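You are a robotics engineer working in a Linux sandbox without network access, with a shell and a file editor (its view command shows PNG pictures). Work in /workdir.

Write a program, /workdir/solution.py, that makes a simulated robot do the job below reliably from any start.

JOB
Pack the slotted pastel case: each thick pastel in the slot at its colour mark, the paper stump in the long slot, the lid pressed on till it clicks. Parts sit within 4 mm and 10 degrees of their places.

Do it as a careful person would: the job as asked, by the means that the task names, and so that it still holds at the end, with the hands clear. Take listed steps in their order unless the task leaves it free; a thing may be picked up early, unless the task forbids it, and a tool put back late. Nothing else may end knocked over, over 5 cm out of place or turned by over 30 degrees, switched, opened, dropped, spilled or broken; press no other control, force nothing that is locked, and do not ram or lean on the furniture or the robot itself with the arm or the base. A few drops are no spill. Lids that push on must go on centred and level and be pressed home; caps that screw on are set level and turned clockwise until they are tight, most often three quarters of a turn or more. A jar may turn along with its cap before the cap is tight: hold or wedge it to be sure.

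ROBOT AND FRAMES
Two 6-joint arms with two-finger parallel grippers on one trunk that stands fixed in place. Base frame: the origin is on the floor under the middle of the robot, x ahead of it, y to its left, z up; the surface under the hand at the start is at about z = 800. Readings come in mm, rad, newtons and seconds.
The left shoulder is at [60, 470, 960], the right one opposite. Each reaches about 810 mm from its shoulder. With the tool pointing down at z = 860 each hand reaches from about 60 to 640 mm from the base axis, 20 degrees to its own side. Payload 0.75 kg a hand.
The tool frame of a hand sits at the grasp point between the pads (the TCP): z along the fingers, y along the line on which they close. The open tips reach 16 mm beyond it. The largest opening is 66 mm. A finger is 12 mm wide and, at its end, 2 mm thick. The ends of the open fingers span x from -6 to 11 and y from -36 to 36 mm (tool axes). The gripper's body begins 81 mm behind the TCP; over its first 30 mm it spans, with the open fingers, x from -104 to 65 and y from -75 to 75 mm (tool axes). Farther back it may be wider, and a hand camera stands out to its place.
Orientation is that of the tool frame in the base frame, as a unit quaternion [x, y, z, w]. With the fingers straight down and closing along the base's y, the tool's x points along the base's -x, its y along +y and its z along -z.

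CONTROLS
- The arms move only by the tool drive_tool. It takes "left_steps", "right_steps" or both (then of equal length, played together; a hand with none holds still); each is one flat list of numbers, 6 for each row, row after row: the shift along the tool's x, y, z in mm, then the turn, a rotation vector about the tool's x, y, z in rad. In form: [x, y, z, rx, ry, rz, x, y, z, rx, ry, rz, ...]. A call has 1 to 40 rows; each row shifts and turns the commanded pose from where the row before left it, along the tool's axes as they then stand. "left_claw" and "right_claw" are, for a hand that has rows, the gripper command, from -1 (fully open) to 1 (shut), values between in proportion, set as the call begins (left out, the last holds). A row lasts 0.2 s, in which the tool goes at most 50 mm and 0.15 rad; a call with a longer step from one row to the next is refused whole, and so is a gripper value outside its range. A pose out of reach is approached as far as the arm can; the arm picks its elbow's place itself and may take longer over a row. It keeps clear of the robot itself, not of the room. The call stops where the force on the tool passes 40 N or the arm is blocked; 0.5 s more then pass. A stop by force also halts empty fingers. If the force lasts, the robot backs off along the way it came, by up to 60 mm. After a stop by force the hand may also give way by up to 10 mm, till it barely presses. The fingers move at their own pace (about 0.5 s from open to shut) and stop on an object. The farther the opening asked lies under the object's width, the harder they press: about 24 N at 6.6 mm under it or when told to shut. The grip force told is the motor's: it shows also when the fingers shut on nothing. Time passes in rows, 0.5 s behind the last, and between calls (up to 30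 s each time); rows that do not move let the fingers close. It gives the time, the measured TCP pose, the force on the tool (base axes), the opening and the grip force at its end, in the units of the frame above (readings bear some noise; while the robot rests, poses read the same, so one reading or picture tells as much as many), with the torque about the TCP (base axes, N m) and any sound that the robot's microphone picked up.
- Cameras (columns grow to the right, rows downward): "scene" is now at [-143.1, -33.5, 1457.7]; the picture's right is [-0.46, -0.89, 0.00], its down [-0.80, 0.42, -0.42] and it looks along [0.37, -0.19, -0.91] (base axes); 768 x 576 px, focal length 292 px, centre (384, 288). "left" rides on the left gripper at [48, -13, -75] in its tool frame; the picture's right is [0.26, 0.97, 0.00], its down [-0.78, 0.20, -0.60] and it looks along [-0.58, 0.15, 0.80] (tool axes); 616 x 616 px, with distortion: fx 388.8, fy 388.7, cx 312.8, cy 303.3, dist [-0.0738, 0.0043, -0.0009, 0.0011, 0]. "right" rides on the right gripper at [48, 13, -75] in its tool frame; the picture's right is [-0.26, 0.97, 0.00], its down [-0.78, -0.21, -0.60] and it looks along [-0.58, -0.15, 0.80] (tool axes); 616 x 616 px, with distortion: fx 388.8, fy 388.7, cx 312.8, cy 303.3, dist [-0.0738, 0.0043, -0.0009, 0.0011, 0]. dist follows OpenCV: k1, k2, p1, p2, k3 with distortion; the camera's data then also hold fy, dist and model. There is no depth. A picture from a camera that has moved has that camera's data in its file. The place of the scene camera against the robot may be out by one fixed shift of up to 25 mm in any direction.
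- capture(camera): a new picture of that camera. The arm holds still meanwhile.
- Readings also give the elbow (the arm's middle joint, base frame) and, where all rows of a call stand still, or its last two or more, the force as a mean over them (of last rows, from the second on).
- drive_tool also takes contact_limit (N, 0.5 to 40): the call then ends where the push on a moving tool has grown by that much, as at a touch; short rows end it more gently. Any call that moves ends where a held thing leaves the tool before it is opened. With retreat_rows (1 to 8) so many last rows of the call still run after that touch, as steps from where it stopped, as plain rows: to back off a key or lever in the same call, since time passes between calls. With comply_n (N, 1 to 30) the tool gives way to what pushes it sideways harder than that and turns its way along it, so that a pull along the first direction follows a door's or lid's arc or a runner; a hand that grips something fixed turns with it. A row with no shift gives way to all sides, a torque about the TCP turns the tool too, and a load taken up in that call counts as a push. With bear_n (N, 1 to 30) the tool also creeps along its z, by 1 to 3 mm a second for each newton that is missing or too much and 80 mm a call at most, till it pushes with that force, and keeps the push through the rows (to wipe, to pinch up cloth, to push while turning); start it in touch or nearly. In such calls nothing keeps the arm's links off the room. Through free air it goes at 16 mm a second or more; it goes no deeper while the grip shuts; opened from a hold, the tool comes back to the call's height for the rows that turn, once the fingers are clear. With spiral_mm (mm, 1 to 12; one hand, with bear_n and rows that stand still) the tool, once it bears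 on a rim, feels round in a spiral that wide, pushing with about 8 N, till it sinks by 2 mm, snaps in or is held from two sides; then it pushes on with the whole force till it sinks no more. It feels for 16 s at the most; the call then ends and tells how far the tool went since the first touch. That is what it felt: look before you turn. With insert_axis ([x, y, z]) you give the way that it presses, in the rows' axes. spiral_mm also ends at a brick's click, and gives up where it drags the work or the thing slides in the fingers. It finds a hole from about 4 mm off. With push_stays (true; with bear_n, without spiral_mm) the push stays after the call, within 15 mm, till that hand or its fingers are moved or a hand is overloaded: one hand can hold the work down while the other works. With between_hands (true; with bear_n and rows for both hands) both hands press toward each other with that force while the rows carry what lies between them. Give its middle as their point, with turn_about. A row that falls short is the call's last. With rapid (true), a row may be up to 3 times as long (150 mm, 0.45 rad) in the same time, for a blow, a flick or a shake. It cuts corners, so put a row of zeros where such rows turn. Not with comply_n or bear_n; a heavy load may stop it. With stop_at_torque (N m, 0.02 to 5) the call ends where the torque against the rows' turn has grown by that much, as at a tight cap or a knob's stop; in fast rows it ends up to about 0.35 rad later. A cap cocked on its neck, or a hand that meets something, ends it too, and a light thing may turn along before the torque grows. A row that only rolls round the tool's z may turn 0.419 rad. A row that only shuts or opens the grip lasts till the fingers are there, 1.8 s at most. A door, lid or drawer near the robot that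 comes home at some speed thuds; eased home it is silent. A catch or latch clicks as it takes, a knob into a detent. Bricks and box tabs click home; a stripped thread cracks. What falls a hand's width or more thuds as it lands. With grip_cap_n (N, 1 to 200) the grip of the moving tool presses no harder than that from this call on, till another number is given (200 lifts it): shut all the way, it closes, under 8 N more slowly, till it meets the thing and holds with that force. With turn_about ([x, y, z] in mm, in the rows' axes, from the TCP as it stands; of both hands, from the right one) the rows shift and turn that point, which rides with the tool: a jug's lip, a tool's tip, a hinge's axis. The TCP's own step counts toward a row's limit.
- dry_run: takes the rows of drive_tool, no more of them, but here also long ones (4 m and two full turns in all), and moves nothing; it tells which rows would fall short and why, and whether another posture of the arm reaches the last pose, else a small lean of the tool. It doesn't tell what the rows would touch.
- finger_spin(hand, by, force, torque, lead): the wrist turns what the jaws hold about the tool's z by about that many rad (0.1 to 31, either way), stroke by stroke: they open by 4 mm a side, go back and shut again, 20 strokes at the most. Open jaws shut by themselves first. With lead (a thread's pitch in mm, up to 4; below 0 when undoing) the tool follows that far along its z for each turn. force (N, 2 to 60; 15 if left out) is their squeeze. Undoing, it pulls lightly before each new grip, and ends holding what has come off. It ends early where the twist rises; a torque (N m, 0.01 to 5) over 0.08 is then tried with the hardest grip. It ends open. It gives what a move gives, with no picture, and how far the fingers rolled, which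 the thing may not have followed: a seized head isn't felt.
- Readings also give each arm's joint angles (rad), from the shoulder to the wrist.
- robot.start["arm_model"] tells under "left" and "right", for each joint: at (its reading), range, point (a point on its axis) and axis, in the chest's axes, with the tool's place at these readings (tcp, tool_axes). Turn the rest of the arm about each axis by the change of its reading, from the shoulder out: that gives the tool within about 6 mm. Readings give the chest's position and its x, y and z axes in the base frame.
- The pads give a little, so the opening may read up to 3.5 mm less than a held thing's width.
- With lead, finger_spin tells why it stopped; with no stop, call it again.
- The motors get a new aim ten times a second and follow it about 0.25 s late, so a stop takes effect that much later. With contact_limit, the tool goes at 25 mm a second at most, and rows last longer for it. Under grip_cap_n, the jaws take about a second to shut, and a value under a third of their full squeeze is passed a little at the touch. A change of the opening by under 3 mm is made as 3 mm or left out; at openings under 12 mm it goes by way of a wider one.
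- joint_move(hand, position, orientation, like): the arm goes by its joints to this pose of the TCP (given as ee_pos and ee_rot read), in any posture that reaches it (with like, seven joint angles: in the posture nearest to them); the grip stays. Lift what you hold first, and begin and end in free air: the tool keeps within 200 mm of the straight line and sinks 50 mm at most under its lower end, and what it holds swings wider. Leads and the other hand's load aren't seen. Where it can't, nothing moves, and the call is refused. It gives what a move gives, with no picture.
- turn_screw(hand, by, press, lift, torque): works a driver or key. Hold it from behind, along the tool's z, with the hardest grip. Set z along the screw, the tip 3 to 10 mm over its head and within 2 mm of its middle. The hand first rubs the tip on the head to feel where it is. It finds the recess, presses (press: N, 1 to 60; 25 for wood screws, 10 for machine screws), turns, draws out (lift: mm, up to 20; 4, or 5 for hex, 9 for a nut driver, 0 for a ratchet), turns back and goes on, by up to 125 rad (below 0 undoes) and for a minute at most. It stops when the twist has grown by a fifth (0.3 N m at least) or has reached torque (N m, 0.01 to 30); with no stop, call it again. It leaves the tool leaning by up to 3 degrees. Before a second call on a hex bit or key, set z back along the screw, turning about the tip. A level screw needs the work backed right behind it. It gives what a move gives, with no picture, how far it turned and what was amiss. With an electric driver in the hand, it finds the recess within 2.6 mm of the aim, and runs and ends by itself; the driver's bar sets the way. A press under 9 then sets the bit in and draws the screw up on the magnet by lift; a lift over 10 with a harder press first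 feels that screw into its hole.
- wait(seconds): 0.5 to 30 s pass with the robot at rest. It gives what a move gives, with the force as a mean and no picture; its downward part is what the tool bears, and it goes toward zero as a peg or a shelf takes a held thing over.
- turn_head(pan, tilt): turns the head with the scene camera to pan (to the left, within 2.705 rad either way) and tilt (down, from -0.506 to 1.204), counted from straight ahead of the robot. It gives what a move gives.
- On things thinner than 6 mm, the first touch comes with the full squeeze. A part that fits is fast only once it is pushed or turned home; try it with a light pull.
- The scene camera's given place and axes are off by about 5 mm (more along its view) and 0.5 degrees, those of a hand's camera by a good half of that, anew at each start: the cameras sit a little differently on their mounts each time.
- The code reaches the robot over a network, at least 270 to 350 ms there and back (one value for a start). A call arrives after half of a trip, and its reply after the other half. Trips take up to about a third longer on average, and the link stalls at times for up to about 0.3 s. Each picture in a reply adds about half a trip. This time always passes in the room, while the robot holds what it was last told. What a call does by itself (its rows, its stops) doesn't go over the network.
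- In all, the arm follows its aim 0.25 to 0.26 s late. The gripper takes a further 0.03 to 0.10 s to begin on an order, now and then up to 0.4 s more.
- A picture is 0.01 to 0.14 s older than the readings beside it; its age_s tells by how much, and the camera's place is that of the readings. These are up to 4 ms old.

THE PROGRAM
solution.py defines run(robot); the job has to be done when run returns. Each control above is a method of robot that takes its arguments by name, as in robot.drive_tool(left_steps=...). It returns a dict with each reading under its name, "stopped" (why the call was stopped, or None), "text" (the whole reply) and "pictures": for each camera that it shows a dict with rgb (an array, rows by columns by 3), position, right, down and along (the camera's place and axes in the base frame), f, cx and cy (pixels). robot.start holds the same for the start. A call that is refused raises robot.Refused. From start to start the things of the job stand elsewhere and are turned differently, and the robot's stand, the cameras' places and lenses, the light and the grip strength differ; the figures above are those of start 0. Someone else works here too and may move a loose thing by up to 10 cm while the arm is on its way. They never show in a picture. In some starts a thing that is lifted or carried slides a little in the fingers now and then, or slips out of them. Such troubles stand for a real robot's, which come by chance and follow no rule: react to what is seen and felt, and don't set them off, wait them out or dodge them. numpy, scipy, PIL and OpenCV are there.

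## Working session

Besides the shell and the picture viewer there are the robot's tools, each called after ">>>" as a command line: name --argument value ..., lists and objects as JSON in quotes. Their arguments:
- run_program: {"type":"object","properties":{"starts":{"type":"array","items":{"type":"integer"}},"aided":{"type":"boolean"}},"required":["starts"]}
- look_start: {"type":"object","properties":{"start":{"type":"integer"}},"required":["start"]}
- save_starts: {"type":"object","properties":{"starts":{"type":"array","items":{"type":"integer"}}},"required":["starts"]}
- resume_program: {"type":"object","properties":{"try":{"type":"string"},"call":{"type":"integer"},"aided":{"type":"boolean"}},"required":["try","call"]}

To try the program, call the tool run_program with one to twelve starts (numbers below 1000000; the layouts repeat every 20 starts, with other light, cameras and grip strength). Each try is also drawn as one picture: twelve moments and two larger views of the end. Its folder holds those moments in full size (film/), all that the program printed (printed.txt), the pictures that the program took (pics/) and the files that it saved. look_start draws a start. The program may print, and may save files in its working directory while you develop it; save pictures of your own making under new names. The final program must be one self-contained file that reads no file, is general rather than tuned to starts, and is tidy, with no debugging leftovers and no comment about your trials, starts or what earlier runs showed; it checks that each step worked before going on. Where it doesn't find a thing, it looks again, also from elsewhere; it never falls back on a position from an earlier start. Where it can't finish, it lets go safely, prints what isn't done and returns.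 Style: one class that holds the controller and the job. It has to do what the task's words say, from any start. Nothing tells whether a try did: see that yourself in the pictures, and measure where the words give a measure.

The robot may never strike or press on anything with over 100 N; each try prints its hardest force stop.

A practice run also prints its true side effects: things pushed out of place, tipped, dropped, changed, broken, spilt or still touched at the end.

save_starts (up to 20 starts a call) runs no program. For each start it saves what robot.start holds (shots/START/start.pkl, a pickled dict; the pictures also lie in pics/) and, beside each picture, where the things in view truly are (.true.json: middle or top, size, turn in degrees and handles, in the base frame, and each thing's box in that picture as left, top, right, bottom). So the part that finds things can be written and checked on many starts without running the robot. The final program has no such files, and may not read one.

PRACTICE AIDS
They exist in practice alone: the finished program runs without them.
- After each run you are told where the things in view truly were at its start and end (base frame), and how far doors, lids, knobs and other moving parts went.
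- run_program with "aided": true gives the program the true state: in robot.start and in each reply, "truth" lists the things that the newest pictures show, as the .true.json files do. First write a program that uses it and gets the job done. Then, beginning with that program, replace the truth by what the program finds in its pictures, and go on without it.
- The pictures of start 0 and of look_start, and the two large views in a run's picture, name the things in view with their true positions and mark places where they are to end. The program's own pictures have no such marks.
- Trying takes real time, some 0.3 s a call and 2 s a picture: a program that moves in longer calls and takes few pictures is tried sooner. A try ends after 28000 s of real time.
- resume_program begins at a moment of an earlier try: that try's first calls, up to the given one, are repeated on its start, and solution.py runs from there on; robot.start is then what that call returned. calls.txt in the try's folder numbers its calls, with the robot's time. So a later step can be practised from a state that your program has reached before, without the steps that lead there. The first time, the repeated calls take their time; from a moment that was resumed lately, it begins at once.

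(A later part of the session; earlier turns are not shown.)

```bash
cd /workdir && cat src/c_control.py
```

```text
# ---------------------------------------------------------------- the controller and the job

class PastelPacker:
    """Drives both arms, keeps track of what the cameras have seen, and packs the case."""

    def __init__(self, robot):
        self.robot = robot
        self.reading = dict(robot.start)
        self.arms = {hand: self.describe_arm(hand) for hand in HANDS}
        self.state = np.zeros(34)
        self.state[STATE["table"]] = TABLE_Z
        self.spread = np.diag(np.square(ARM_SPREAD * 2 + [20, 20, 0.2] * 3 + [2.0]))
        self.rods = []             # the pastels and the stump, as far as they have been found
        self.misses = []           # where the fingers have shut on nothing
        self.heard = ""
        self.lid_closed = False
        self.fallen_lid = None     # where the lid has slipped out of the fingers
        self.far_limit = np.inf    # beyond this x stand tall things

    # ------------------------------------------------------------ the arms' geometry

    def describe_arm(self, hand):
        start, model = self.robot.start, self.robot.start["arm_model"][hand]
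        chest = pose(np.array(start["chest axes"]).T, start["chest position"])
        tool = chest @ pose(Rotation.from_matrix(np.array(model["tool_axes"]).T).as_matrix(), model["tcp"])
        points = apply(chest, np.array(model["point"])[JOINTS])
        return SimpleNamespace(
            at=np.array(model["at"])[JOINTS], limits=np.array(model["range"])[JOINTS], points=points, tool=tool,
            axes=unit(np.array(model["axis"])[JOINTS] @ chest[:3, :3].T), wrist=apply(invert(tool), points[4]),
            mount=invert(self.read_pose(hand)) @ camera_pose(start["pictures"][hand]),
            command=self.read_pose(hand), way=np.zeros(6), bias=np.zeros(6), grip=None, load=None)

    def read_pose(self, hand):
        return pose(Rotation.from_quat(self.reading[hand + "_ee_rot"]).as_matrix(), self.reading[hand + "_ee_pos"])

    def forward(self, hand, joints, slopes=False):
        """The tool's pose at these joint angles, and its Jacobian if asked for."""
        arm, frame, columns = self.arms[hand], np.eye(4), []
        for point, axis, angle in zip(arm.points, arm.axes, joints - arm.at):
            if slopes:
                columns.append((apply(frame, point), frame[:3, :3] @ axis))
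            rotation = turn(axis * angle)
            frame = frame @ pose(rotation, point - rotation @ point)
        frame = frame @ arm.tool
        if not slopes:
            return frame
        points, axes = np.array(columns).transpose(1, 0, 2)
        return frame, np.c_[np.cross(axes, frame[:3, 3] - points), axes].T

    def inverse(self, hand, goal, joints):
        """Joint angles near the given ones that put the tool at a pose, or as near as they can."""
        joints, scale = np.array(joints, float), np.array([1, 1, 1, 200, 200, 200])
        for _ in range(30):
            frame, slopes = self.forward(hand, joints, slopes=True)
            error, slopes = pose_error(goal, frame) * scale, slopes * scale[:, None]
            if abs(error).max() < 0.02:
                break
            step = np.linalg.solve(slopes.T @ slopes + 20 * np.eye(6), slopes.T @ error)
            joints += step * min(1, 0.4 / abs(step).max())
            joints[2] = max(joints[2], 0.4)
        return joints

    def joints(self, hand, read=None):
        """The motors' angles, worked out from the read pose, which is told more finely than they are."""
        told = np.array(self.reading[hand + "_joint angles"])[JOINTS]
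        return self.inverse(hand, self.read_pose(hand) if read is None else read, told)

    def offsets(self, hand):
        return self.state[STATE[hand]][:6]

    def tool(self, hand):
        """Where the tool truly is."""
        return self.forward(hand, self.joints(hand) + self.offsets(hand))

    def mount(self, hand, errors=None):
        """The camera's true pose in the tool frame."""
        return self.arms[hand].mount @ twist((self.state[STATE[hand]] if errors is None else errors)[6:12])

    def stretch(self, hand, tool):
        arm = self.arms[hand]
        return np.linalg.norm(apply(tool, arm.wrist) - arm.points[1])

    def frame(self, name):
        x, y, yaw = self.state[STATE[name]]
        return pose(turn(yaw * Z), [x, y, self.table])

    @property
    def table(self):
        return self.state[STATE["table"]][0]

    def opening(self, hand):
        return self.reading[hand + "_width"]

    # ------------------------------------------------------------ moving

    def drive(self, hand, commands, opening=None, **options):
        """Send the hand through commanded poses; returns why it was stopped, if it was."""
        arm, chain = self.arms[hand], [self.arms[hand].command]
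        for command in commands:
            start, error = chain[-1], pose_error(command, chain[-1])
            count = int(1 + max(np.linalg.norm(error[:3]) / 48, np.linalg.norm(error[3:]) / 0.145))
            chain += [advanced(start, error * (k + 1) / count) for k in range(count)]
        if opening is not None:
            options[hand + "_claw"] = claw(opening)
        for first in range(0, len(chain) - 1, 40):
            rows = chain[first:first + 41]
            options[hand + "_steps"] = [float(v) for a, b in zip(rows, rows[1:]) for v in untwist(invert(a) @ b)]
            try:
                reply = self.robot.drive_tool(**options)
            except self.robot.Refused as refusal:
                raise Setback(f"a move of the {hand} arm was refused: {refusal}") from refusal
            self.reading.update(reply)
            self.heard += str(reply.get("heard", ""))
            arm.command = rows[-1]
            if self.reading["stopped"]:
                arm.command, arm.way = self.read_pose(hand), np.zeros(6)
                return self.reading["stopped"]
        return None

    def route(self, hand, goals, speed):
        """Motor angles, row by row, along straight lines through true poses, easing in and out."""
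        joints = self.joints(hand) + self.offsets(hand)
        here, rows = self.forward(hand, joints), [joints]
        for goal in goals:
            error = pose_error(goal, here)
            count = int(np.ceil(max(np.linalg.norm(error[:3]) / speed, np.linalg.norm(error[3:]) / 0.09, 0.1)))
            for part in np.arange(1, count + 1) / count:
                part -= 0.3 * np.sin(2 * np.pi * part) / (2 * np.pi)
                rows.append(self.inverse(hand, advanced(here, part * error), rows[-1]))
            here = goal
        return np.array(rows) - self.offsets(hand)

    def slack(self, hand):
        """How far each joint's command stands from its reading, apart from the lead against friction."""
        arm, joints = self.arms[hand], self.joints(hand)
        return self.inverse(hand, arm.command, joints) - joints - arm.way * FRICTION

    def move(self, hand, *goals, speed=28.0, **options):
        """Move through true poses, each joint's command leading by its friction."""
        arm, rows, slack = self.arms[hand], self.route(hand, goals, speed), self.slack(hand)
        commands, gone = [], 0.0
        for before, row in zip(rows, rows[1:]):
            arm.way = np.clip(arm.way + (row - before) / 0.0012, -1, 1)
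            gone = min(1.0, gone + abs(row - before).max() / 0.3)
            commands.append(self.forward(hand, row + slack + gone ** 2 * (arm.bias - slack) + arm.way * FRICTION))
        stopped = self.drive(hand, commands + commands[-1:] * 2, **options)
        if stopped:
            raise Setback(f"the {hand} arm was stopped: {stopped}")
        if gone > 0.9:
            arm.bias += 0.25 * np.clip(self.slack(hand) - arm.bias, -0.02, 0.02)

    def settle(self, hand, goal, within=0.7, tries=6):
        """Creep up on a true pose; returns the distance left."""
        for attempt in range(tries + 1):
            error = pose_error(goal, self.tool(hand))
            distance = np.linalg.norm(error[:3] * [1, 1, 0.7])
            if attempt == tries or (distance < within and np.linalg.norm(error[3:]) < 0.02):
                return distance
            self.move(hand, goal)

    def set_fingers(self, hand, opening, **options):
        """Open or shut the fingers on the spot, and wait till they are there or have stopped on something."""
        for attempt in range(4):
            before = self.opening(hand)
            self.drive(hand, [self.arms[hand].command] * 2, opening, **options)
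            if abs(self.opening(hand) - opening) < 2 or (attempt and abs(self.opening(hand) - before) < 1.5):
                return

    # ------------------------------------------------------------ looking and calibrating

    def look(self, hand, *names):
        """Take a picture with a hand's camera and fit the named things to it."""
        picture = self.robot.capture(camera=hand)["pictures"][hand]
        view = make_view(picture, None, hand)
        view.joints = self.joints(hand, camera_pose(picture) @ invert(self.arms[hand].mount))
        view.opening, view.fits = self.opening(hand), {}
        self.spread[STATE[hand], STATE[hand]] += np.square(ARM_DRIFT)
        self.place_camera(view)
        self.hide_hand(view)
        self.hide_other_hand(view)
        view.free, view.near_free = view.clear.copy(), cv2.dilate(view.clear, np.ones((25, 25)))
        self.place_loads()
        hide_rods(view, self.rods)
        for name in names:
            self.track(view, name)
        return view

    def place_loads(self):
        for hand, arm in self.arms.items():
            if arm.load:
                tool = self.tool(hand)
                arm.load.centre, arm.load.axis, arm.load.support = apply(tool, arm.grip.centre), tool[:3, :3] @ arm.grip.axis, None

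    def place_camera(self, view, play=np.zeros(6)):
        view.tool = self.forward(view.hand, view.joints + self.offsets(view.hand)) @ twist(play)
        view.camera = view.tool @ self.mount(view.hand)

    def hide_hand(self, view):
        local = invert(self.mount(view.hand))
        for side in (-1, 1):
            hide(view, apply(local, finger_points(side, view.opening, (0, 20, 40, 60))))
            hide(view, apply(local, carriage_points(side, view.opening)))

    def hide_other_hand(self, view):
        other = OTHER[view.hand]
        for side in (-1, 1):
            points = apply(invert(view.camera) @ self.tool(other), finger_points(side, self.opening(other), (0, 70)))
            if points[:, 2].min() > 20:
                hide(view, points, 3)

    def absorb(self, index, value, spread):
        """Take a new estimate of some unknowns into the filter."""
        block = np.ix_(index, index)
        gain = self.spread[:, index] @ np.linalg.inv(self.spread[block])
        self.state += gain @ (value - self.state[index])
        self.spread += gain @ (spread - self.spread[block]) @ gain.T
        self.spread = (self.spread + self.spread.T) / 2

    def fit_thing(self, view, name, place=None, doubt=(0.2, 0.2, 0.001), start=None):
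        """Fit a thing to a view, either at its known place or afresh near a given one."""
        index = np.r_[STATE[view.hand], STATE[name], STATE["table"]]
        prior, spread = np.r_[self.state[index], np.zeros(6)], np.diag(np.r_[np.zeros(16), np.square(PLAY)])
        spread[:16, :16] = self.spread[np.ix_(index, index)]
        if place is not None:
            prior[12:15], spread[12:15], spread[:, 12:15] = place, 0, 0
        spread[12:15, 12:15] += np.diag(np.square(doubt))

        def camera_of(value):
            thing = pose(turn(value[14] * Z), [value[12], value[13], value[15]])
            tool = self.forward(view.hand, view.joints + value[:6]) @ twist(value[16:])
            return invert(thing) @ tool @ self.mount(view.hand, value)

        reaches = (10, 6, 4, 3) if doubt[0] < 1 else (24, 16, 10, 6, 4, 3)
        fit = fit_edges(view, EDGES[name], camera_of, prior, spread, reaches, start)
        fit.index, fit.prior_spread, fit.afresh = index, spread[:16, :16], place is not None
        fit.good = fit.count >= max(20, 0.6 * fit.shown) and fit.share > 0.3 and fit.surprise < 40
        return fit

    def accept(self, view, name, fit):
        if fit.afresh:
            self.spread[STATE[name]], self.spread[:, STATE[name]] = 0, 0
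        self.spread[np.ix_(fit.index, fit.index)] = fit.prior_spread
        self.absorb(fit.index, fit.value[:16], fit.spread[:16, :16])
        self.place_camera(view, fit.value[16:])
        view.fits[name] = fit
        for rod in self.rods:
            if rod.support:
                frame = self.frame(rod.support)
                rod.centre, rod.axis = apply(frame, rod.local_centre), frame[:3, :3] @ rod.local_axis

    def track(self, view, name):
        """Fit a thing where it was, else where a nudge may have left it, else search the view for it."""
        fit = self.fit_thing(view, name)
        if not fit.good and fit.shown >= 25:
            fit = self.fit_thing(view, name, doubt=(3, 3, 0.025))
            fit.good &= fit.count > min(0.85 * fit.shown, 70)
            found = None if fit.good else self.search(view, name)
            if found:
                unmoved = self.fit_thing(view, name, start=found.value)
                fit = unmoved if unmoved.good and unmoved.count > 0.9 * found.count else found
        if fit.good:
            self.accept(view, name, fit)

    def search(self, view, name):
        fits = [self.fit_thing(view, name, place[1:], (8, 8, 0.08))
                for place in match_plan(view, name, self.frame(name)[:3, 3], (120, 120))]
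        fits = [fit for fit in fits if fit.good and fit.corner and fit.count >= 70
                and (fit.share > 0.6 or fit.count > 0.88 * fit.shown)
                and (name != "case" or label_runs_right(view, fit.camera))]
        return max(fits, key=lambda fit: fit.count ** 2 / fit.shown, default=None)

    def fit_fingers(self, view):
        """Find the camera's place on the hand from the outline of the open fingers."""
        index, everywhere = STATE[view.hand], np.ones_like(view.clear)
        prior, spread = self.state[index], self.spread[np.ix_(index, index)]
        starts = [prior + np.r_[np.zeros(6), shift, np.zeros(3)] for shift in product((-4, 0, 4), (-4, 0, 4), (-8, 0, 8))]
        fits = [fit_edges(view, finger_edges, lambda value: self.mount(view.hand, value), prior, spread,
                          (14, 8, 4, 2), start, everywhere, 0) for start in starts]
        fit = max(fits, key=lambda fit: fit.count)
        if fit.count < 35 or fit.surprise > 25:
            return False
        self.absorb(index, fit.value, fit.spread)
        return True

    def viewpoint(self, hand, target, distance, pitch=-0.35, yaw=0.0, roll=0.0, ahead=-0.22):
        """A tool pose whose camera sees a point above the fingers; it leans outward as the reach demands."""
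        arm, mount = self.arms[hand], self.mount(hand)
        outward = unit((target - arm.points[1]) * [1, 1, 0])
        for lean in np.arange(0, 1.2, 0.05):
            axes = turn(lean * np.cross(outward, Z)) @ grip_axes(turn(yaw * Z) @ X, pitch, roll)
            tool = pose(axes, target - axes @ apply(mount, distance * unit(np.array([0, ahead, 1]))))
            if self.stretch(hand, tool) < MAX_STRETCH - 15:
                break
        return tool

    def parking(self, hand):
        return pose(FINGERS_DOWN, [320, 330 * SIDE[hand], self.table + 160])

    def travel(self, hand, goal, height=70.0, **options):
        """Go to a pose by a way that keeps the tool at least so high over the table."""
        floor, here = self.table + height, self.tool(hand)
        error = pose_error(goal, here)
        near = np.linalg.norm(error[:2]) < 25 and np.linalg.norm(error[3:]) < 0.5
        rise, drop = ([] if near or end[2, 3] > floor - 5 else [shifted(end, (floor - end[2, 3]) * Z)] for end in (here, goal))
        if np.linalg.norm(error[3:]) > 2.2:
            rise.append(pose(FINGERS_DOWN, np.maximum((here + goal)[:3, 3] / 2, [-999, -999, floor])))
        self.move(hand, *rise, *drop, goal, **options)

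    def park(self, hand):
        if np.linalg.norm((self.parking(hand) - self.tool(hand))[:3, 3]) > 20:
            self.travel(hand, self.parking(hand), height=80)

    def overview(self, name):
        """Rough places of a thing from the scene camera."""
        picture = self.robot.capture(camera="scene")["pictures"]["scene"]
        view = make_view(picture, camera_pose(picture))
        middle, half = REACH[name]
        return match_plan(view, name, np.r_[middle, self.table], half)

    def hover_over(self, hand, name, distance=290, pitch=-0.3, yaw=0.0):
        """Go to where the camera sees all of a thing; empty fingers open out of the way."""
        goal = self.viewpoint(hand, self.frame(name)[:3, 3], distance, pitch, yaw)
        self.travel(hand, goal, opening=None if self.arms[hand].grip else FULL_OPENING)

    def locate(self, hand, name):
        """Find a thing with a hand's camera, from several sides, led by the scene camera."""
        for _, *place in self.overview(name):
            self.state[STATE[name]] = place
            for side in ((290, -0.3, 0.0), (330, -0.1, 0.3), (270, -0.4, -0.3)):
                self.hover_over(hand, name, *side)
                view = self.look(hand)
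                fit = self.search(view, name)
                if fit and fit.sides >= 3:
                    return self.accept(view, name, fit)
        raise Setback(f"the {name} was not found")

    def confirm(self, hand, name):
        """Make sure where a thing is, by a look at the whole of it."""
        self.park(OTHER[hand])
        self.hover_over(hand, name, 260, -0.2)
        fit = self.look(hand, name).fits.get(name)
        if not (fit and fit.corner):
            self.locate(hand, name)

    def calibrate_camera(self, hand, backdrop):
        """Find the camera's place on the hand, with the fingers in front of something light."""
        for (_, x, y, yaw), shift in product(self.overview(backdrop), ([0, 40], [0, -40], [25, 0], [-25, 0])):
            target = apply(pose(turn(yaw * Z), [x, y, self.table]), [*shift, 10])
            self.travel(hand, self.viewpoint(hand, target, 200, pitch=-0.1, ahead=-0.17), opening=FULL_OPENING)
            if self.fit_fingers(self.look(hand)):
                return
        raise Setback(f"the {hand} fingers were not seen clearly")

    def calibrate_arm(self, hand, name, poses):
        """Learn an arm's errors by looking at a known thing from several sides."""
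        for distance, pitch, yaw, roll in poses:
            middle = self.frame(name)[:3, 3]
            self.travel(hand, self.viewpoint(hand, middle, distance, pitch, yaw * SIDE[hand], roll * SIDE[hand]))
            self.look(hand, name)

    def prepare(self):
        """Find the case, the lid and the board, and calibrate both arms on them."""
        sides = ((230, 0.15, 0.4, 0.0), (220, -0.3, -0.3, -0.3), (200, 0.0, 0.0, -0.7))
        for hand in HANDS:
            self.park(hand)
        self.calibrate_camera("right", "lid")
        self.locate("right", "case")
        self.calibrate_arm("right", "case", sides)
        self.locate("right", "lid")
        self.park("right")
        self.calibrate_camera("left", "board")
        self.locate("left", "board")
        self.calibrate_arm("left", "board", sides[:2])
        self.calibrate_arm("left", "case", ((240, -0.1, -0.3, -0.3), (200, 0.0, 0.0, -0.7)))
        self.far_limit = self.frame("board")[0, 3] + 240
```

```bash
cd /workdir && cat src/c_stock.py src/d_rods.py
```

```text
    # ------------------------------------------------------------ finding the rods

    def over(self, name, points, half, middle=0.0, margin=0.0):
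        """Which points lie over a rectangle on a thing."""
        local = apply(invert(self.frame(name)), points)
        return (abs(local[..., 0] - middle) < half[0] + margin) & (abs(local[..., 1]) < half[1] + margin)

    def lay(self, rod, centre, axis):
        """Note where a rod lies and on what, so that it follows when that is found to have moved.

        The height of one that lies in a groove or wholly on the table is known better than it is seen.
        """
        ends = centre + np.outer((-1, 0, 1), rod.half * axis)
        under = {name: self.over(name, ends, BOARD_HALF if name == "board" else CASE_HALF) for name in EDGES}
        in_groove = under["board"][1] and abs(axis @ self.frame("board")[:3, 1]) > 0.985
        if in_groove or not np.any(list(under.values())):
            centre, axis = np.r_[centre[:2], self.table + (GROOVE_Z if in_groove else RADIUS)], unit(axis * [1, 1, 0])
        rod.centre, rod.axis, rod.support = centre, axis, next((name for name in under if under[name][1]), None)
        if rod.support:
            local = invert(self.frame(rod.support))
            rod.local_centre, rod.local_axis = apply(local, centre), local[:3, :3] @ axis

    def berth(self, place, half=PASTEL_HALF):
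        """A rod as it would lie in a slot or groove."""
        frame = self.frame(place[0])
        return SimpleNamespace(centre=apply(frame, place[1]), axis=frame[:3, 1], half=half)

    def vacant(self, place, rod):
        berth = self.berth(place, rod.half)
        return all(rod_distance(berth, other) > 2 * RADIUS + 2 for other in self.rods if other is not rod)

    def tone(self, views, rod):
        """A rod's colour against the board or the foam near it, which share its light; None if no rod shows."""
        points = np.vstack([apply(self.frame("board"), BOARD_SAMPLES), apply(self.frame("case"), FOAM_SAMPLES)])
        known = np.repeat([(0, 0, 0), FOAM_TONE], [len(BOARD_SAMPLES), len(FOAM_SAMPLES)], 0)
        order, found = np.argsort(np.linalg.norm(points - rod.centre, axis=1)), []
        for view in views:
            pixels, face = project(view.picture, apply(invert(view.camera), points))[None], rod_tone(view, rod)
            nearest = order[sample(view.clear, pixels)[0, order] > 0.99][:120]
            if face is not None and len(nearest) > 20:
                found.append(face - (sample(view.tones, pixels)[0] - known)[nearest].mean(0)[[0, 1, 2, 0]])
        if not found or (self.over("case", rod.centre, CASE_HALF) and like_foam(np.mean(found, 0))):
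            return None
        return np.mean(found, 0)

    def gaze(self, hand, target, distance, yaw=0.0, roll=0.0):
        self.travel(hand, self.viewpoint(hand, target, distance, -0.1, yaw, roll, ahead=-0.35), opening=FULL_OPENING)
        return self.look(hand, "board", "case")

    def spots_near(self, middle, step, with_case):
        """Where the middle of a rod may be that lies near a point."""
        spots = np.array(list(product(np.arange(-165, 166, step), np.arange(-215, 216, step), [0.0]))) + middle * [1, 1, 0]
        on_case = self.over("case", spots, CASE_HALF, margin=3)
        levels = [GROOVE_Z * self.over("board", spots, BOARD_HALF), (FOAM_Z + 6) * on_case,
                  (LID_Z + RADIUS) * self.over("lid", spots, CASE_HALF)]
        return (spots + np.outer(self.table + np.maximum(np.max(levels, 0), RADIUS), Z))[with_case | ~on_case]

    def fit_lying(self, views, half, centre, axis, count=400):
        """The rod that lies near a guess; on the case it may be at any height and slant."""
        height = 4.0 if self.over("case", centre, CASE_HALF) else 1.5 if len(views) > 1 else 0.7
        return fit_rod(sights_of(views), half, centre, axis, (3, 2, height, 2.4 / half, 0.7 * height / half), count)

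    def judge(self, views, rod):
        """Note the colour of something seen, and what its place says against its being one of the rods."""
        x, _, z = apply(invert(self.frame("case")), rod.centre)
        over_slot = abs((x + 18) % 36 - 18) < 4.5
        sunk = self.over("case", rod.centre, CASE_INNER) and z < (SEAT_Z if over_slot else FOAM_Z + RADIUS) - 4
        rod.tone = None if sunk else self.tone(views, rod)
        rod.stray = max(rod.centre[0] - max(self.frame(name)[0, 3] for name in ("board", "case")) - 125, 0)
        rod.misses = sum(np.linalg.norm(rod.centre - spot) < 10 for spot in self.misses)

    def pick_out(self, views, middle, with_case, names):
        """Everything in some views that looks like one of the named rods."""
        seen = []
        for half, step, count in ((PASTEL_HALF, 3, 50), (STUMP_HALF, 4, 8)):
            if half in map(half_length, names):
                guesses = scan_rods(sights_of(views), half, self.spots_near(middle, step, with_case), count)
                seen += [self.fit_lying(views, half, *guess, 150) for guess in guesses]
        for view in views:
            hide_rods(view, [rod for rod in seen if rod.likeness > SURE])
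        for rod in seen:
            self.judge(views, rod)
        return seen

    def survey(self, hand, middle, yaw):
        """Views of the table round a point."""
        self.park(OTHER[hand])
        stations = ((-75, -100), (25, -100), (110, -100), (110, 80), (25, 80), (-75, 80))
        return [self.gaze(hand, middle + [x, y * SIDE[hand], 10], 250, yaw) for x, y in stations]

    def close_views(self, hand, point):
        self.park(OTHER[hand])
        return [self.gaze(hand, point, 160, yaw, roll) for yaw, roll in ((-0.3, 0.4), (0.0, 0.0), (0.3, -0.4))]

    def examine(self, rod):
        """Take a closer look at something that may be a rod."""
        views = self.close_views("left" if rod.centre[1] > -40 else "right", rod.centre)
        vars(rod).update(vars(self.fit_lying(views, rod.half, rod.centre, rod.axis)), examined=True)
        self.judge(views, rod)

    def overhang(self, views, name):
        """How far a rod shows beyond the play that its slot leaves it; None if it does not show there at all.

        One that has not dropped in rides with an end on the wall or the label.
        """
        berth, fits = self.berth(SLOTS[name], half_length(name)), []
        for along in (0, -6, 6):
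            rise, doubt = along * (0.4 if name == STUMP else 0.8), 0.5 + abs(along) / 6
            centre, axis = berth.centre + along * berth.axis + abs(rise) * Z, unit(berth.axis + rise / berth.half * Z)
            fits.append(fit_rod(sights_of(views), berth.half, centre, axis,
                                (2, 1.5, doubt, 1 / berth.half, doubt / berth.half), 300))
        rod = max(fits, key=lambda fit: fit.likeness + 0.005 * (fit is fits[0]))
        rod.tone, frame = self.tone(views, rod), frame_along(berth.axis)
        if merit(rod, name) < -2:
            return None
        (along, across, _), slant = (rod.centre - berth.centre) @ frame, rod.half * rod.axis @ frame[:, 1]
        return max(abs(along) - (STUMP_PLAY if name == STUMP else PASTEL_PLAY), abs(across) - PASTEL_PLAY,
                   abs(slant) - PASTEL_PLAY)

    def check_slot(self, hand, views, name, expected):
        """Whether the named rod lies in its slot; in doubt, by some closer looks."""
        overhang = self.overhang(views, name)
        if expected if overhang is None else overhang > 0.3:
            overhang = self.overhang(self.close_views(hand, self.berth(SLOTS[name]).centre), name)
        return overhang is not None and overhang < 1.5

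    def note_packed(self, name):
        rod = self.berth(SLOTS[name], half_length(name))
        rod.name, rod.packed = name, True
        self.lay(rod, rod.centre, rod.axis)
        self.rods = [other for other in self.rods if other.name != name] + [rod]

    def packed(self):
        return [rod.name for rod in self.rods if rod.packed]

    def inspect(self, yaw=0.0):
        """Keep as known only the rods that are seen to lie in their slots."""
        self.confirm("right", "case")
        middle = self.frame("case")[:3, 3]
        views = [self.gaze("right", middle + [x, y, 10], 200, yaw) for x, y in ((-20, -70), (50, -70), (50, 70), (-20, 70))]
        names = [name for name in NAMES if self.check_slot("right", views, name, name in self.packed())]
        self.rods = []
        for name in names:
            self.note_packed(name)

    def take_stock(self, yaw):
        """Find all the rods anew: those in the case, then the rest, searching ever more widely."""
        if self.rods:
            self.inspect(yaw)
        settled, seen, names = self.rods, [], [name for name in NAMES if name not in self.packed()]
        for hand, name, aside in (("left", "board", 0), ("right", "case", 0), ("left", "board", 150), ("right", "lid", 0)):
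            if not names:
                return
            self.confirm(hand, name)
            middle = self.frame(name)[:3, 3] + aside * Y
            seen += self.pick_out(self.survey(hand, middle, yaw), middle, name == "case", names)
            for _ in range(8):
                chosen = name_rods(seen, names, settled)
                doubtful = [rod for rod in chosen if not rod.examined and not convincing(rod)]
                if not doubtful:
                    break
                self.examine(doubtful[0])
            self.rods = settled + chosen
            for rod in chosen:
                self.lay(rod, rod.centre, rod.axis)
            if len(chosen) == len(names) and all(map(convincing, chosen)):
                return

    # ------------------------------------------------------------ planning grips

    def heights(self, points, but=None, margin=1.2):
        """How high the known things, save one rod, stand under some points."""
        def over(name, half, middle=0.0):
            return self.over(name, points, half, middle, margin)

        levels = [RIB_Z * over("board", BOARD_HALF), FOAM_Z * over("case", CASE_HALF),
                  LIP_Z * (over("case", LIP_HALF) & ~self.over("case", points, CASE_INNER, margin=-margin)),
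                  LABEL_Z * over("case", (np.ptp(LABEL_X) / 2, LABEL_HALF), np.mean(LABEL_X)),
                  LID_Z * over("lid", CASE_HALF), HANDLE_Z * over("lid", HANDLE_HALF)]
        for rod in self.rods:
            if rod is not but:
                along, across, _ = ((points - rod.centre) @ frame_along(unit(rod.axis * [1, 1, 0]))).T
                bulge = np.sqrt(np.maximum((RADIUS + margin) ** 2 - across ** 2, 0))
                top = rod.centre[2] - self.table + along * rod.axis[2] + bulge
                levels.append(top * (abs(along) < rod.half + margin) * (bulge > 0))
        return self.table + np.max(levels, 0)

    def clearance(self, tool, opening, but):
        """How far the fingers stay above everything while they close from an opening on a rod."""
        points = apply(tool, np.vstack([finger_points(side, width, (0, 3, 6, 10, 15, 22, 32))
                                        for side in (-1, 1) for width in (opening, opening - 14)]))
        return (points[:, 2] - self.heights(points, but)).min()

    def stance(self, hand, rod, grip, spot, openings, clearance, most_lift):
        """The best way to have a gripped rod at a spot: the tool's pose, raised clear of what lies about."""
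        best = None
        for sign, roll in product((1, -1), (0, -0.13, 0.13, -0.26, 0.26, -0.39, 0.39)):
            tool = tool_for(grip, spot.centre, sign * spot.axis, roll)
            yaw, body = heading(sign * spot.axis), apply(tool, BODY)
            stretch = max(self.stretch(hand, tool), self.stretch(hand, shifted(tool, 30 * Z)))
            if abs(yaw) > 1.9 or stretch > MAX_STRETCH or body[:, 2].min() < self.table + 40:
                continue
            strain = ((roll / 0.2) ** 2 + (yaw / 1.6) ** 4 + (max(stretch - 560, 0) / 25) ** 2
                      + (max(body[:, 0].max() - self.far_limit, 0) / 10) ** 2)
            for opening in openings:
                if best and strain + (openings[0] - opening) / 3 > best.cost:
                    break
                lift = max(0.0, clearance - self.clearance(tool, opening, rod))
                cost = strain + (openings[0] - opening) / 3 + lift / 2 + 8 * max(lift - most_lift, 0)
                if best is None or cost < best.cost:
                    best = SimpleNamespace(cost=cost, tool=shifted(tool, lift * Z), opening=opening, lift=lift)
        return best

    def picking(self, hand, rod, grip):
        return self.stance(hand, rod, grip, rod, (30, 26, 22), PICK_CLEARANCE, 3.5)

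    def placing(self, hand, rod, grip, place):
        spot = self.berth(place)
        spot.centre = spot.centre + Z
        return self.stance(hand, rod, grip, spot, (24,), DROP_CLEARANCE, 9.0)

    def plan(self, rod, place):
        """Which hand takes a rod and which lays it down, and with what grips."""
        shifts = (STUMP_GRIP, PASS_OFFSET) if rod.name == STUMP else (0, -PASS_OFFSET, PASS_OFFSET)
        picks, drops = [], []
        for hand, shift, pitch in product(HANDS, shifts, np.radians((0, -15, 10, 20, 28, 35, 41))):
            strain, grip = (pitch / 0.4) ** 2 * (1 if pitch > 0 else 4), make_grip(shift, pitch)
            for options, way in ((picks, self.picking(hand, rod, grip)), (drops, self.placing(hand, rod, grip, place))):
                if way:
                    options.append(SimpleNamespace(hand=hand, grip=grip, shift=shift, pitch=pitch, lift=way.lift,
                                                   cost=way.cost + strain))

        def cost(pick, drop):
            if rod.name == STUMP and drop.shift != STUMP_GRIP:
                return np.inf
            if pick.hand == drop.hand:
                same = (pick.shift, pick.pitch) == (drop.shift, drop.pitch)
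                return pick.cost + drop.cost + abs(pick.shift) / 10 if same else np.inf
            apart = pick.shift * drop.shift < 0 and (pick.pitch - drop.pitch) * pick.shift <= 0
            return pick.cost + drop.cost + 2.5 if apart else np.inf

        best = min(product(picks, drops), key=lambda pair: cost(*pair), default=None)
        if best is None or cost(*best) == np.inf:
            raise Setback(f"the {rod.name} rod or its place is out of reach")
        return best

    def meeting(self, grips):
        """Where a rod is to change hands, each leaning to its own side with its wrist well bent."""
        best = None
        for aside, yaw, dip in sorted(product((0, -1, 1), (0, -1, 1), (0, 1, 2)), key=np.linalg.norm):
            cost = np.linalg.norm((aside, yaw, dip))
            if best and cost > best.cost:
                break
            spot, axis = np.array([PASS_X, 70.0 * aside, 0.0]), turn(0.3 * yaw * Z) @ turn(0.25 * dip * Y) @ X
            tools = {hand: tool_for(grip, spot, axis, -SIDE[hand] * PASS_ROLL) for hand, grip in grips.items()}
            rise = self.table + max(PASS_HEIGHT, *(45 - apply(tool, BODY)[:, 2].min() for tool in tools.values()))
            for hand, tool in tools.items():
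                rows = self.route(hand, [shifted(tool, rise * Z)], 200)
                cost += (max(0.65 - rows[:, 4].min(), 0) / 0.1) ** 2 + (max(abs(rows[:, 3]).max() - 1.8, 0) / 0.2) ** 2
            if best is None or cost < best.cost:
                best = SimpleNamespace(cost=cost, spot=spot + rise * Z, axis=axis)
        return best.spot, best.axis

    # ------------------------------------------------------------ seeing a rod close by

    def aim_at(self, hand, rod):
        """Correct the place of a lying rod by a look from just above it; returns how far it was out, if it shows."""
        views, before = [self.look(hand, "board", "case")], rod.centre
        seen = self.fit_lying(views, rod.half, rod.centre, rod.axis)
        tone = self.tone(views, seen)
        if seen.likeness < 0.21 or (tone is not None and wrong_hue(tone, rod.name)):
            return None
        self.lay(rod, seen.centre, seen.axis)
        return np.linalg.norm(rod.centre - before)

    def aim_at_held(self, hand, rod, views):
        """Correct the place of a rod that the other hand holds out, by one more look."""
        views.append(self.look(hand, "board", "case"))
        seen = fit_rod(sights_of(views), rod.half, rod.centre, rod.axis, (2.5, 2.0, 2.0, 1.2 / rod.half, 1.2 / rod.half))
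        self.follow(OTHER[hand])
        return seen

    def measure_grip(self, hand, *names):
        """See how the rod sits in the fingers; returns the view."""
        arm, view = self.arms[hand], self.look(hand, *names)
        seen = fit_held_rod(view, pose(FINGERS_DOWN, 0) @ self.mount(hand), arm.load.half,
                            FINGERS_DOWN @ arm.grip.centre, FINGERS_DOWN @ arm.grip.axis)
        arm.grip = SimpleNamespace(centre=FINGERS_DOWN @ seen.centre, axis=FINGERS_DOWN @ seen.axis)
        self.follow(hand)
        return view

    # ------------------------------------------------------------ handling the rods

    def holding(self, hand):
        return 12 < self.opening(hand) < 20

    def follow(self, hand):
        """Check that a hand still has its rod, and note where that is now."""
        self.place_loads()
        if not self.holding(hand):
            raise Setback(f"the {self.arms[hand].load.name} rod slipped out of the {hand} hand")

    def reach(self, hand, tool, speed=10.0, **options):
        self.move(hand, tool, speed=speed, **options)
        self.settle(hand, tool)

    def close_on(self, hand, rod, seen):
        """Shut the fingers on a rod, which centres it between them."""
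        self.set_fingers(hand, 0, grip_cap_n=GRIP_FORCE)
        if not self.holding(hand):
            raise Setback(f"the {hand} hand missed the {rod.name} rod")
        arm, local = self.arms[hand], invert(self.tool(hand))
        axis = local[:3, :3] @ seen.axis
        arm.load = rod
        arm.grip = SimpleNamespace(centre=apply(local, seen.centre) * [1, 0, 1], axis=unit(axis * [1, 0, 1]) * -np.sign(axis[0]))

    def straddle(self, hand, way):
        """Bring the fingers close round a lying rod, past the ribs beside it, and then as deep as they can go."""
        for rise in (0, 2, 4):
            tool = shifted(way.tool, rise * Z)
            self.reach(hand, tool)
            if way.opening > 24:
                self.set_fingers(hand, 21, grip_cap_n=GRIP_FORCE)
            if self.opening(hand) < 24:
                break
            self.set_fingers(hand, 31)
        self.move(hand, shifted(tool, -SINK * Z))

    def let_go(self, hand, opening):
        """Open the fingers and draw them back; if something hems them in, they first rise a little."""
        for _ in range(3):
            self.set_fingers(hand, opening)
            if self.opening(hand) > opening - 4:
                break
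            self.move(hand, backed(self.tool(hand), 2.5))
        self.arms[hand].grip = self.arms[hand].load = None
        self.move(hand, backed(self.tool(hand), HOVER + 5), speed=12)

    def carry(self, hand, goal):
        self.travel(hand, goal, height=CARRY_HEIGHT, speed=22)
        self.follow(hand)

    def pick(self, hand, rod, grip):
        def approach():
            way = self.picking(hand, rod, grip)
            if not way:
                raise Setback(f"the {rod.name} rod has got out of reach")
            return way

        self.park(OTHER[hand])
        error = np.inf
        for look, back in enumerate((HOVER, 22, 28, 22)):
            self.travel(hand, backed(approach().tool, back), height=CARRY_HEIGHT, opening=46)
            error = self.aim_at(hand, rod) or error
            if look and error < 4:
                break
        if error == np.inf:
            raise Setback(f"the {rod.name} rod is not where it was")
        way = approach()
        self.move(hand, backed(way.tool, 20), opening=way.opening, speed=12)
        self.straddle(hand, way)
        self.misses.append(rod.centre)
        self.close_on(hand, rod, rod)
        self.misses.pop()
        self.move(hand, shifted(way.tool, HOVER * Z), speed=12)
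        self.measure_grip(hand)

    def pass_over(self, giver, shift, pitch):
        """Hand a rod to the other hand, low over the table; that takes it on the side of the shift."""
        taker, arm, views = OTHER[giver], self.arms[giver], []
        rod = arm.load
        spot, axis = self.meeting({giver: arm.grip, taker: make_grip(shift, pitch, PASS_DEPTH)})
        self.carry(giver, tool_for(arm.grip, spot, axis, -SIDE[giver] * PASS_ROLL))
        self.measure_grip(giver, "case")
        side, held = np.sign(shift), (TIP - arm.grip.centre) @ arm.grip.axis
        shift = side * max(side * shift, side * held + 2 * PASS_OFFSET)
        if abs(shift) > min(rod.half - 5.5, STUMP_BODY - 5):
            raise Setback(f"the {rod.name} rod has slid too far to be handed over")
        grip, seen = make_grip(shift, pitch, PASS_DEPTH), rod

        def goal():
            return tool_for(grip, seen.centre, seen.axis * np.sign(seen.axis[0]), -SIDE[taker] * PASS_ROLL)

        self.travel(taker, backed(goal(), HOVER + 10), opening=46)
        seen = self.aim_at_held(taker, rod, views)
        self.move(taker, backed(goal(), 20), opening=38, speed=12)
        seen = self.aim_at_held(taker, rod, views)
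        self.reach(taker, goal())
        self.close_on(taker, rod, seen)
        self.let_go(giver, 30)
        self.park(giver)

    def line_up(self, hand, place, height):
        """Hold the rod over a place until a look shows it to be there; returns the way to lay it down."""
        arm, thing, confirmed = self.arms[hand], place[0], False
        way = self.placing(hand, arm.load, arm.grip, place)
        for _ in range(5):
            if not way:
                break
            hover = shifted(way.tool, height * Z)
            self.carry(hand, hover)
            if thing not in self.measure_grip(hand, thing).fits and not confirmed:
                self.confirm(hand, thing)
                confirmed, hover = True, self.tool(hand)
            way = self.placing(hand, arm.load, arm.grip, place)
            if way and np.linalg.norm((way.tool - hover)[:2, 3]) < 6:
                return way
        raise Setback(f"the {arm.load.name} rod could not be brought over its place")

    def put(self, hand, place):
        """Lay the rod that a hand holds in a slot or groove."""
        rod = self.arms[hand].load
        self.park(OTHER[hand])
        self.line_up(hand, place, 25)
        way = self.line_up(hand, place, 12)
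        self.settle(hand, shifted(way.tool, 12 * Z), within=1.2)
        self.reach(hand, way.tool, speed=6)
        self.follow(hand)
        self.let_go(hand, way.opening)
        berth = self.berth(place)
        self.lay(rod, berth.centre, berth.axis)

    def free_grooves(self, rod):
        """The grooves of the board that a rod could be laid in, the nearest first."""
        grooves = [place for place in GROOVES if (place[1][1] == 0) == (rod.name == STUMP) and self.vacant(place, rod)]
        return sorted(grooves, key=lambda place: np.linalg.norm(self.berth(place).centre - rod.centre))

    def end_grips(self, rod):
        """Ways to take a pastel by its ends and lay it in a groove: cost, hand, groove and the two tool poses."""
        for hand, place, shift, pitch in product(HANDS, self.free_grooves(rod)[:3], (0, -2.5, 2.5), np.radians((0, -15, 15, 30))):
            ways = [self.stance(hand, rod, make_grip(shift, pitch), SimpleNamespace(centre=spot.centre, axis=unit(np.cross(Z, spot.axis))),
                                (62,), PICK_CLEARANCE, 3.5) for spot in (rod, self.berth(place))]
            if all(ways) and ways[0].lift < 4:
                yield ways[0].cost + ways[1].cost + abs(shift) / 2 + (pitch / 0.4) ** 2, hand, place, ways[0].tool, ways[1].tool

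    def shift_by_ends(self, rod):
        """Move a pastel that leaves the fingers no room beside it into a groove, if it can be had by its ends."""
        best = min(self.end_grips(rod), key=lambda way: way[0], default=None)
        if best is None:
            return
        _, hand, place, start, end = best
        self.park(OTHER[hand])
        self.travel(hand, backed(start, HOVER), height=CARRY_HEIGHT, opening=62)
        self.look(hand, "board", "case")
        self.reach(hand, start)
        self.set_fingers(hand, 0, grip_cap_n=GRIP_FORCE)
        held = abs(self.opening(hand) - 2 * PASTEL_HALF) < 5
        if held:
            self.move(hand, shifted(start, HOVER * Z), speed=12)
            self.travel(hand, shifted(end, 20 * Z), height=CARRY_HEIGHT, speed=22)
            self.look(hand, "board")
            self.reach(hand, shifted(end, Z), speed=6)
        self.let_go(hand, 58)
        if not held:
            raise Setback(f"the {hand} hand missed the ends of the {rod.name} rod")
        self.lay(rod, self.berth(place).centre, self.berth(place).axis)

    def transfer(self, rod, place):
        """Take a rod to a slot or groove, and check that it lies in its slot."""
        pick, drop = self.plan(rod, place)
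        if pick.lift > 4.5 and rod.name != STUMP:
            self.shift_by_ends(rod)
            pick, drop = self.plan(rod, place)
        self.pick(pick.hand, rod, pick.grip)
        if drop.hand != pick.hand:
            self.pass_over(pick.hand, drop.shift, drop.pitch)
        self.put(drop.hand, place)
        if place[0] == "case":
            self.set_fingers(drop.hand, FULL_OPENING)
            if not self.check_slot(drop.hand, [self.look(drop.hand, "case")], rod.name, expected=True):
                raise Setback(f"the {rod.name} rod does not seem to lie in its slot")
            self.note_packed(rod.name)
```

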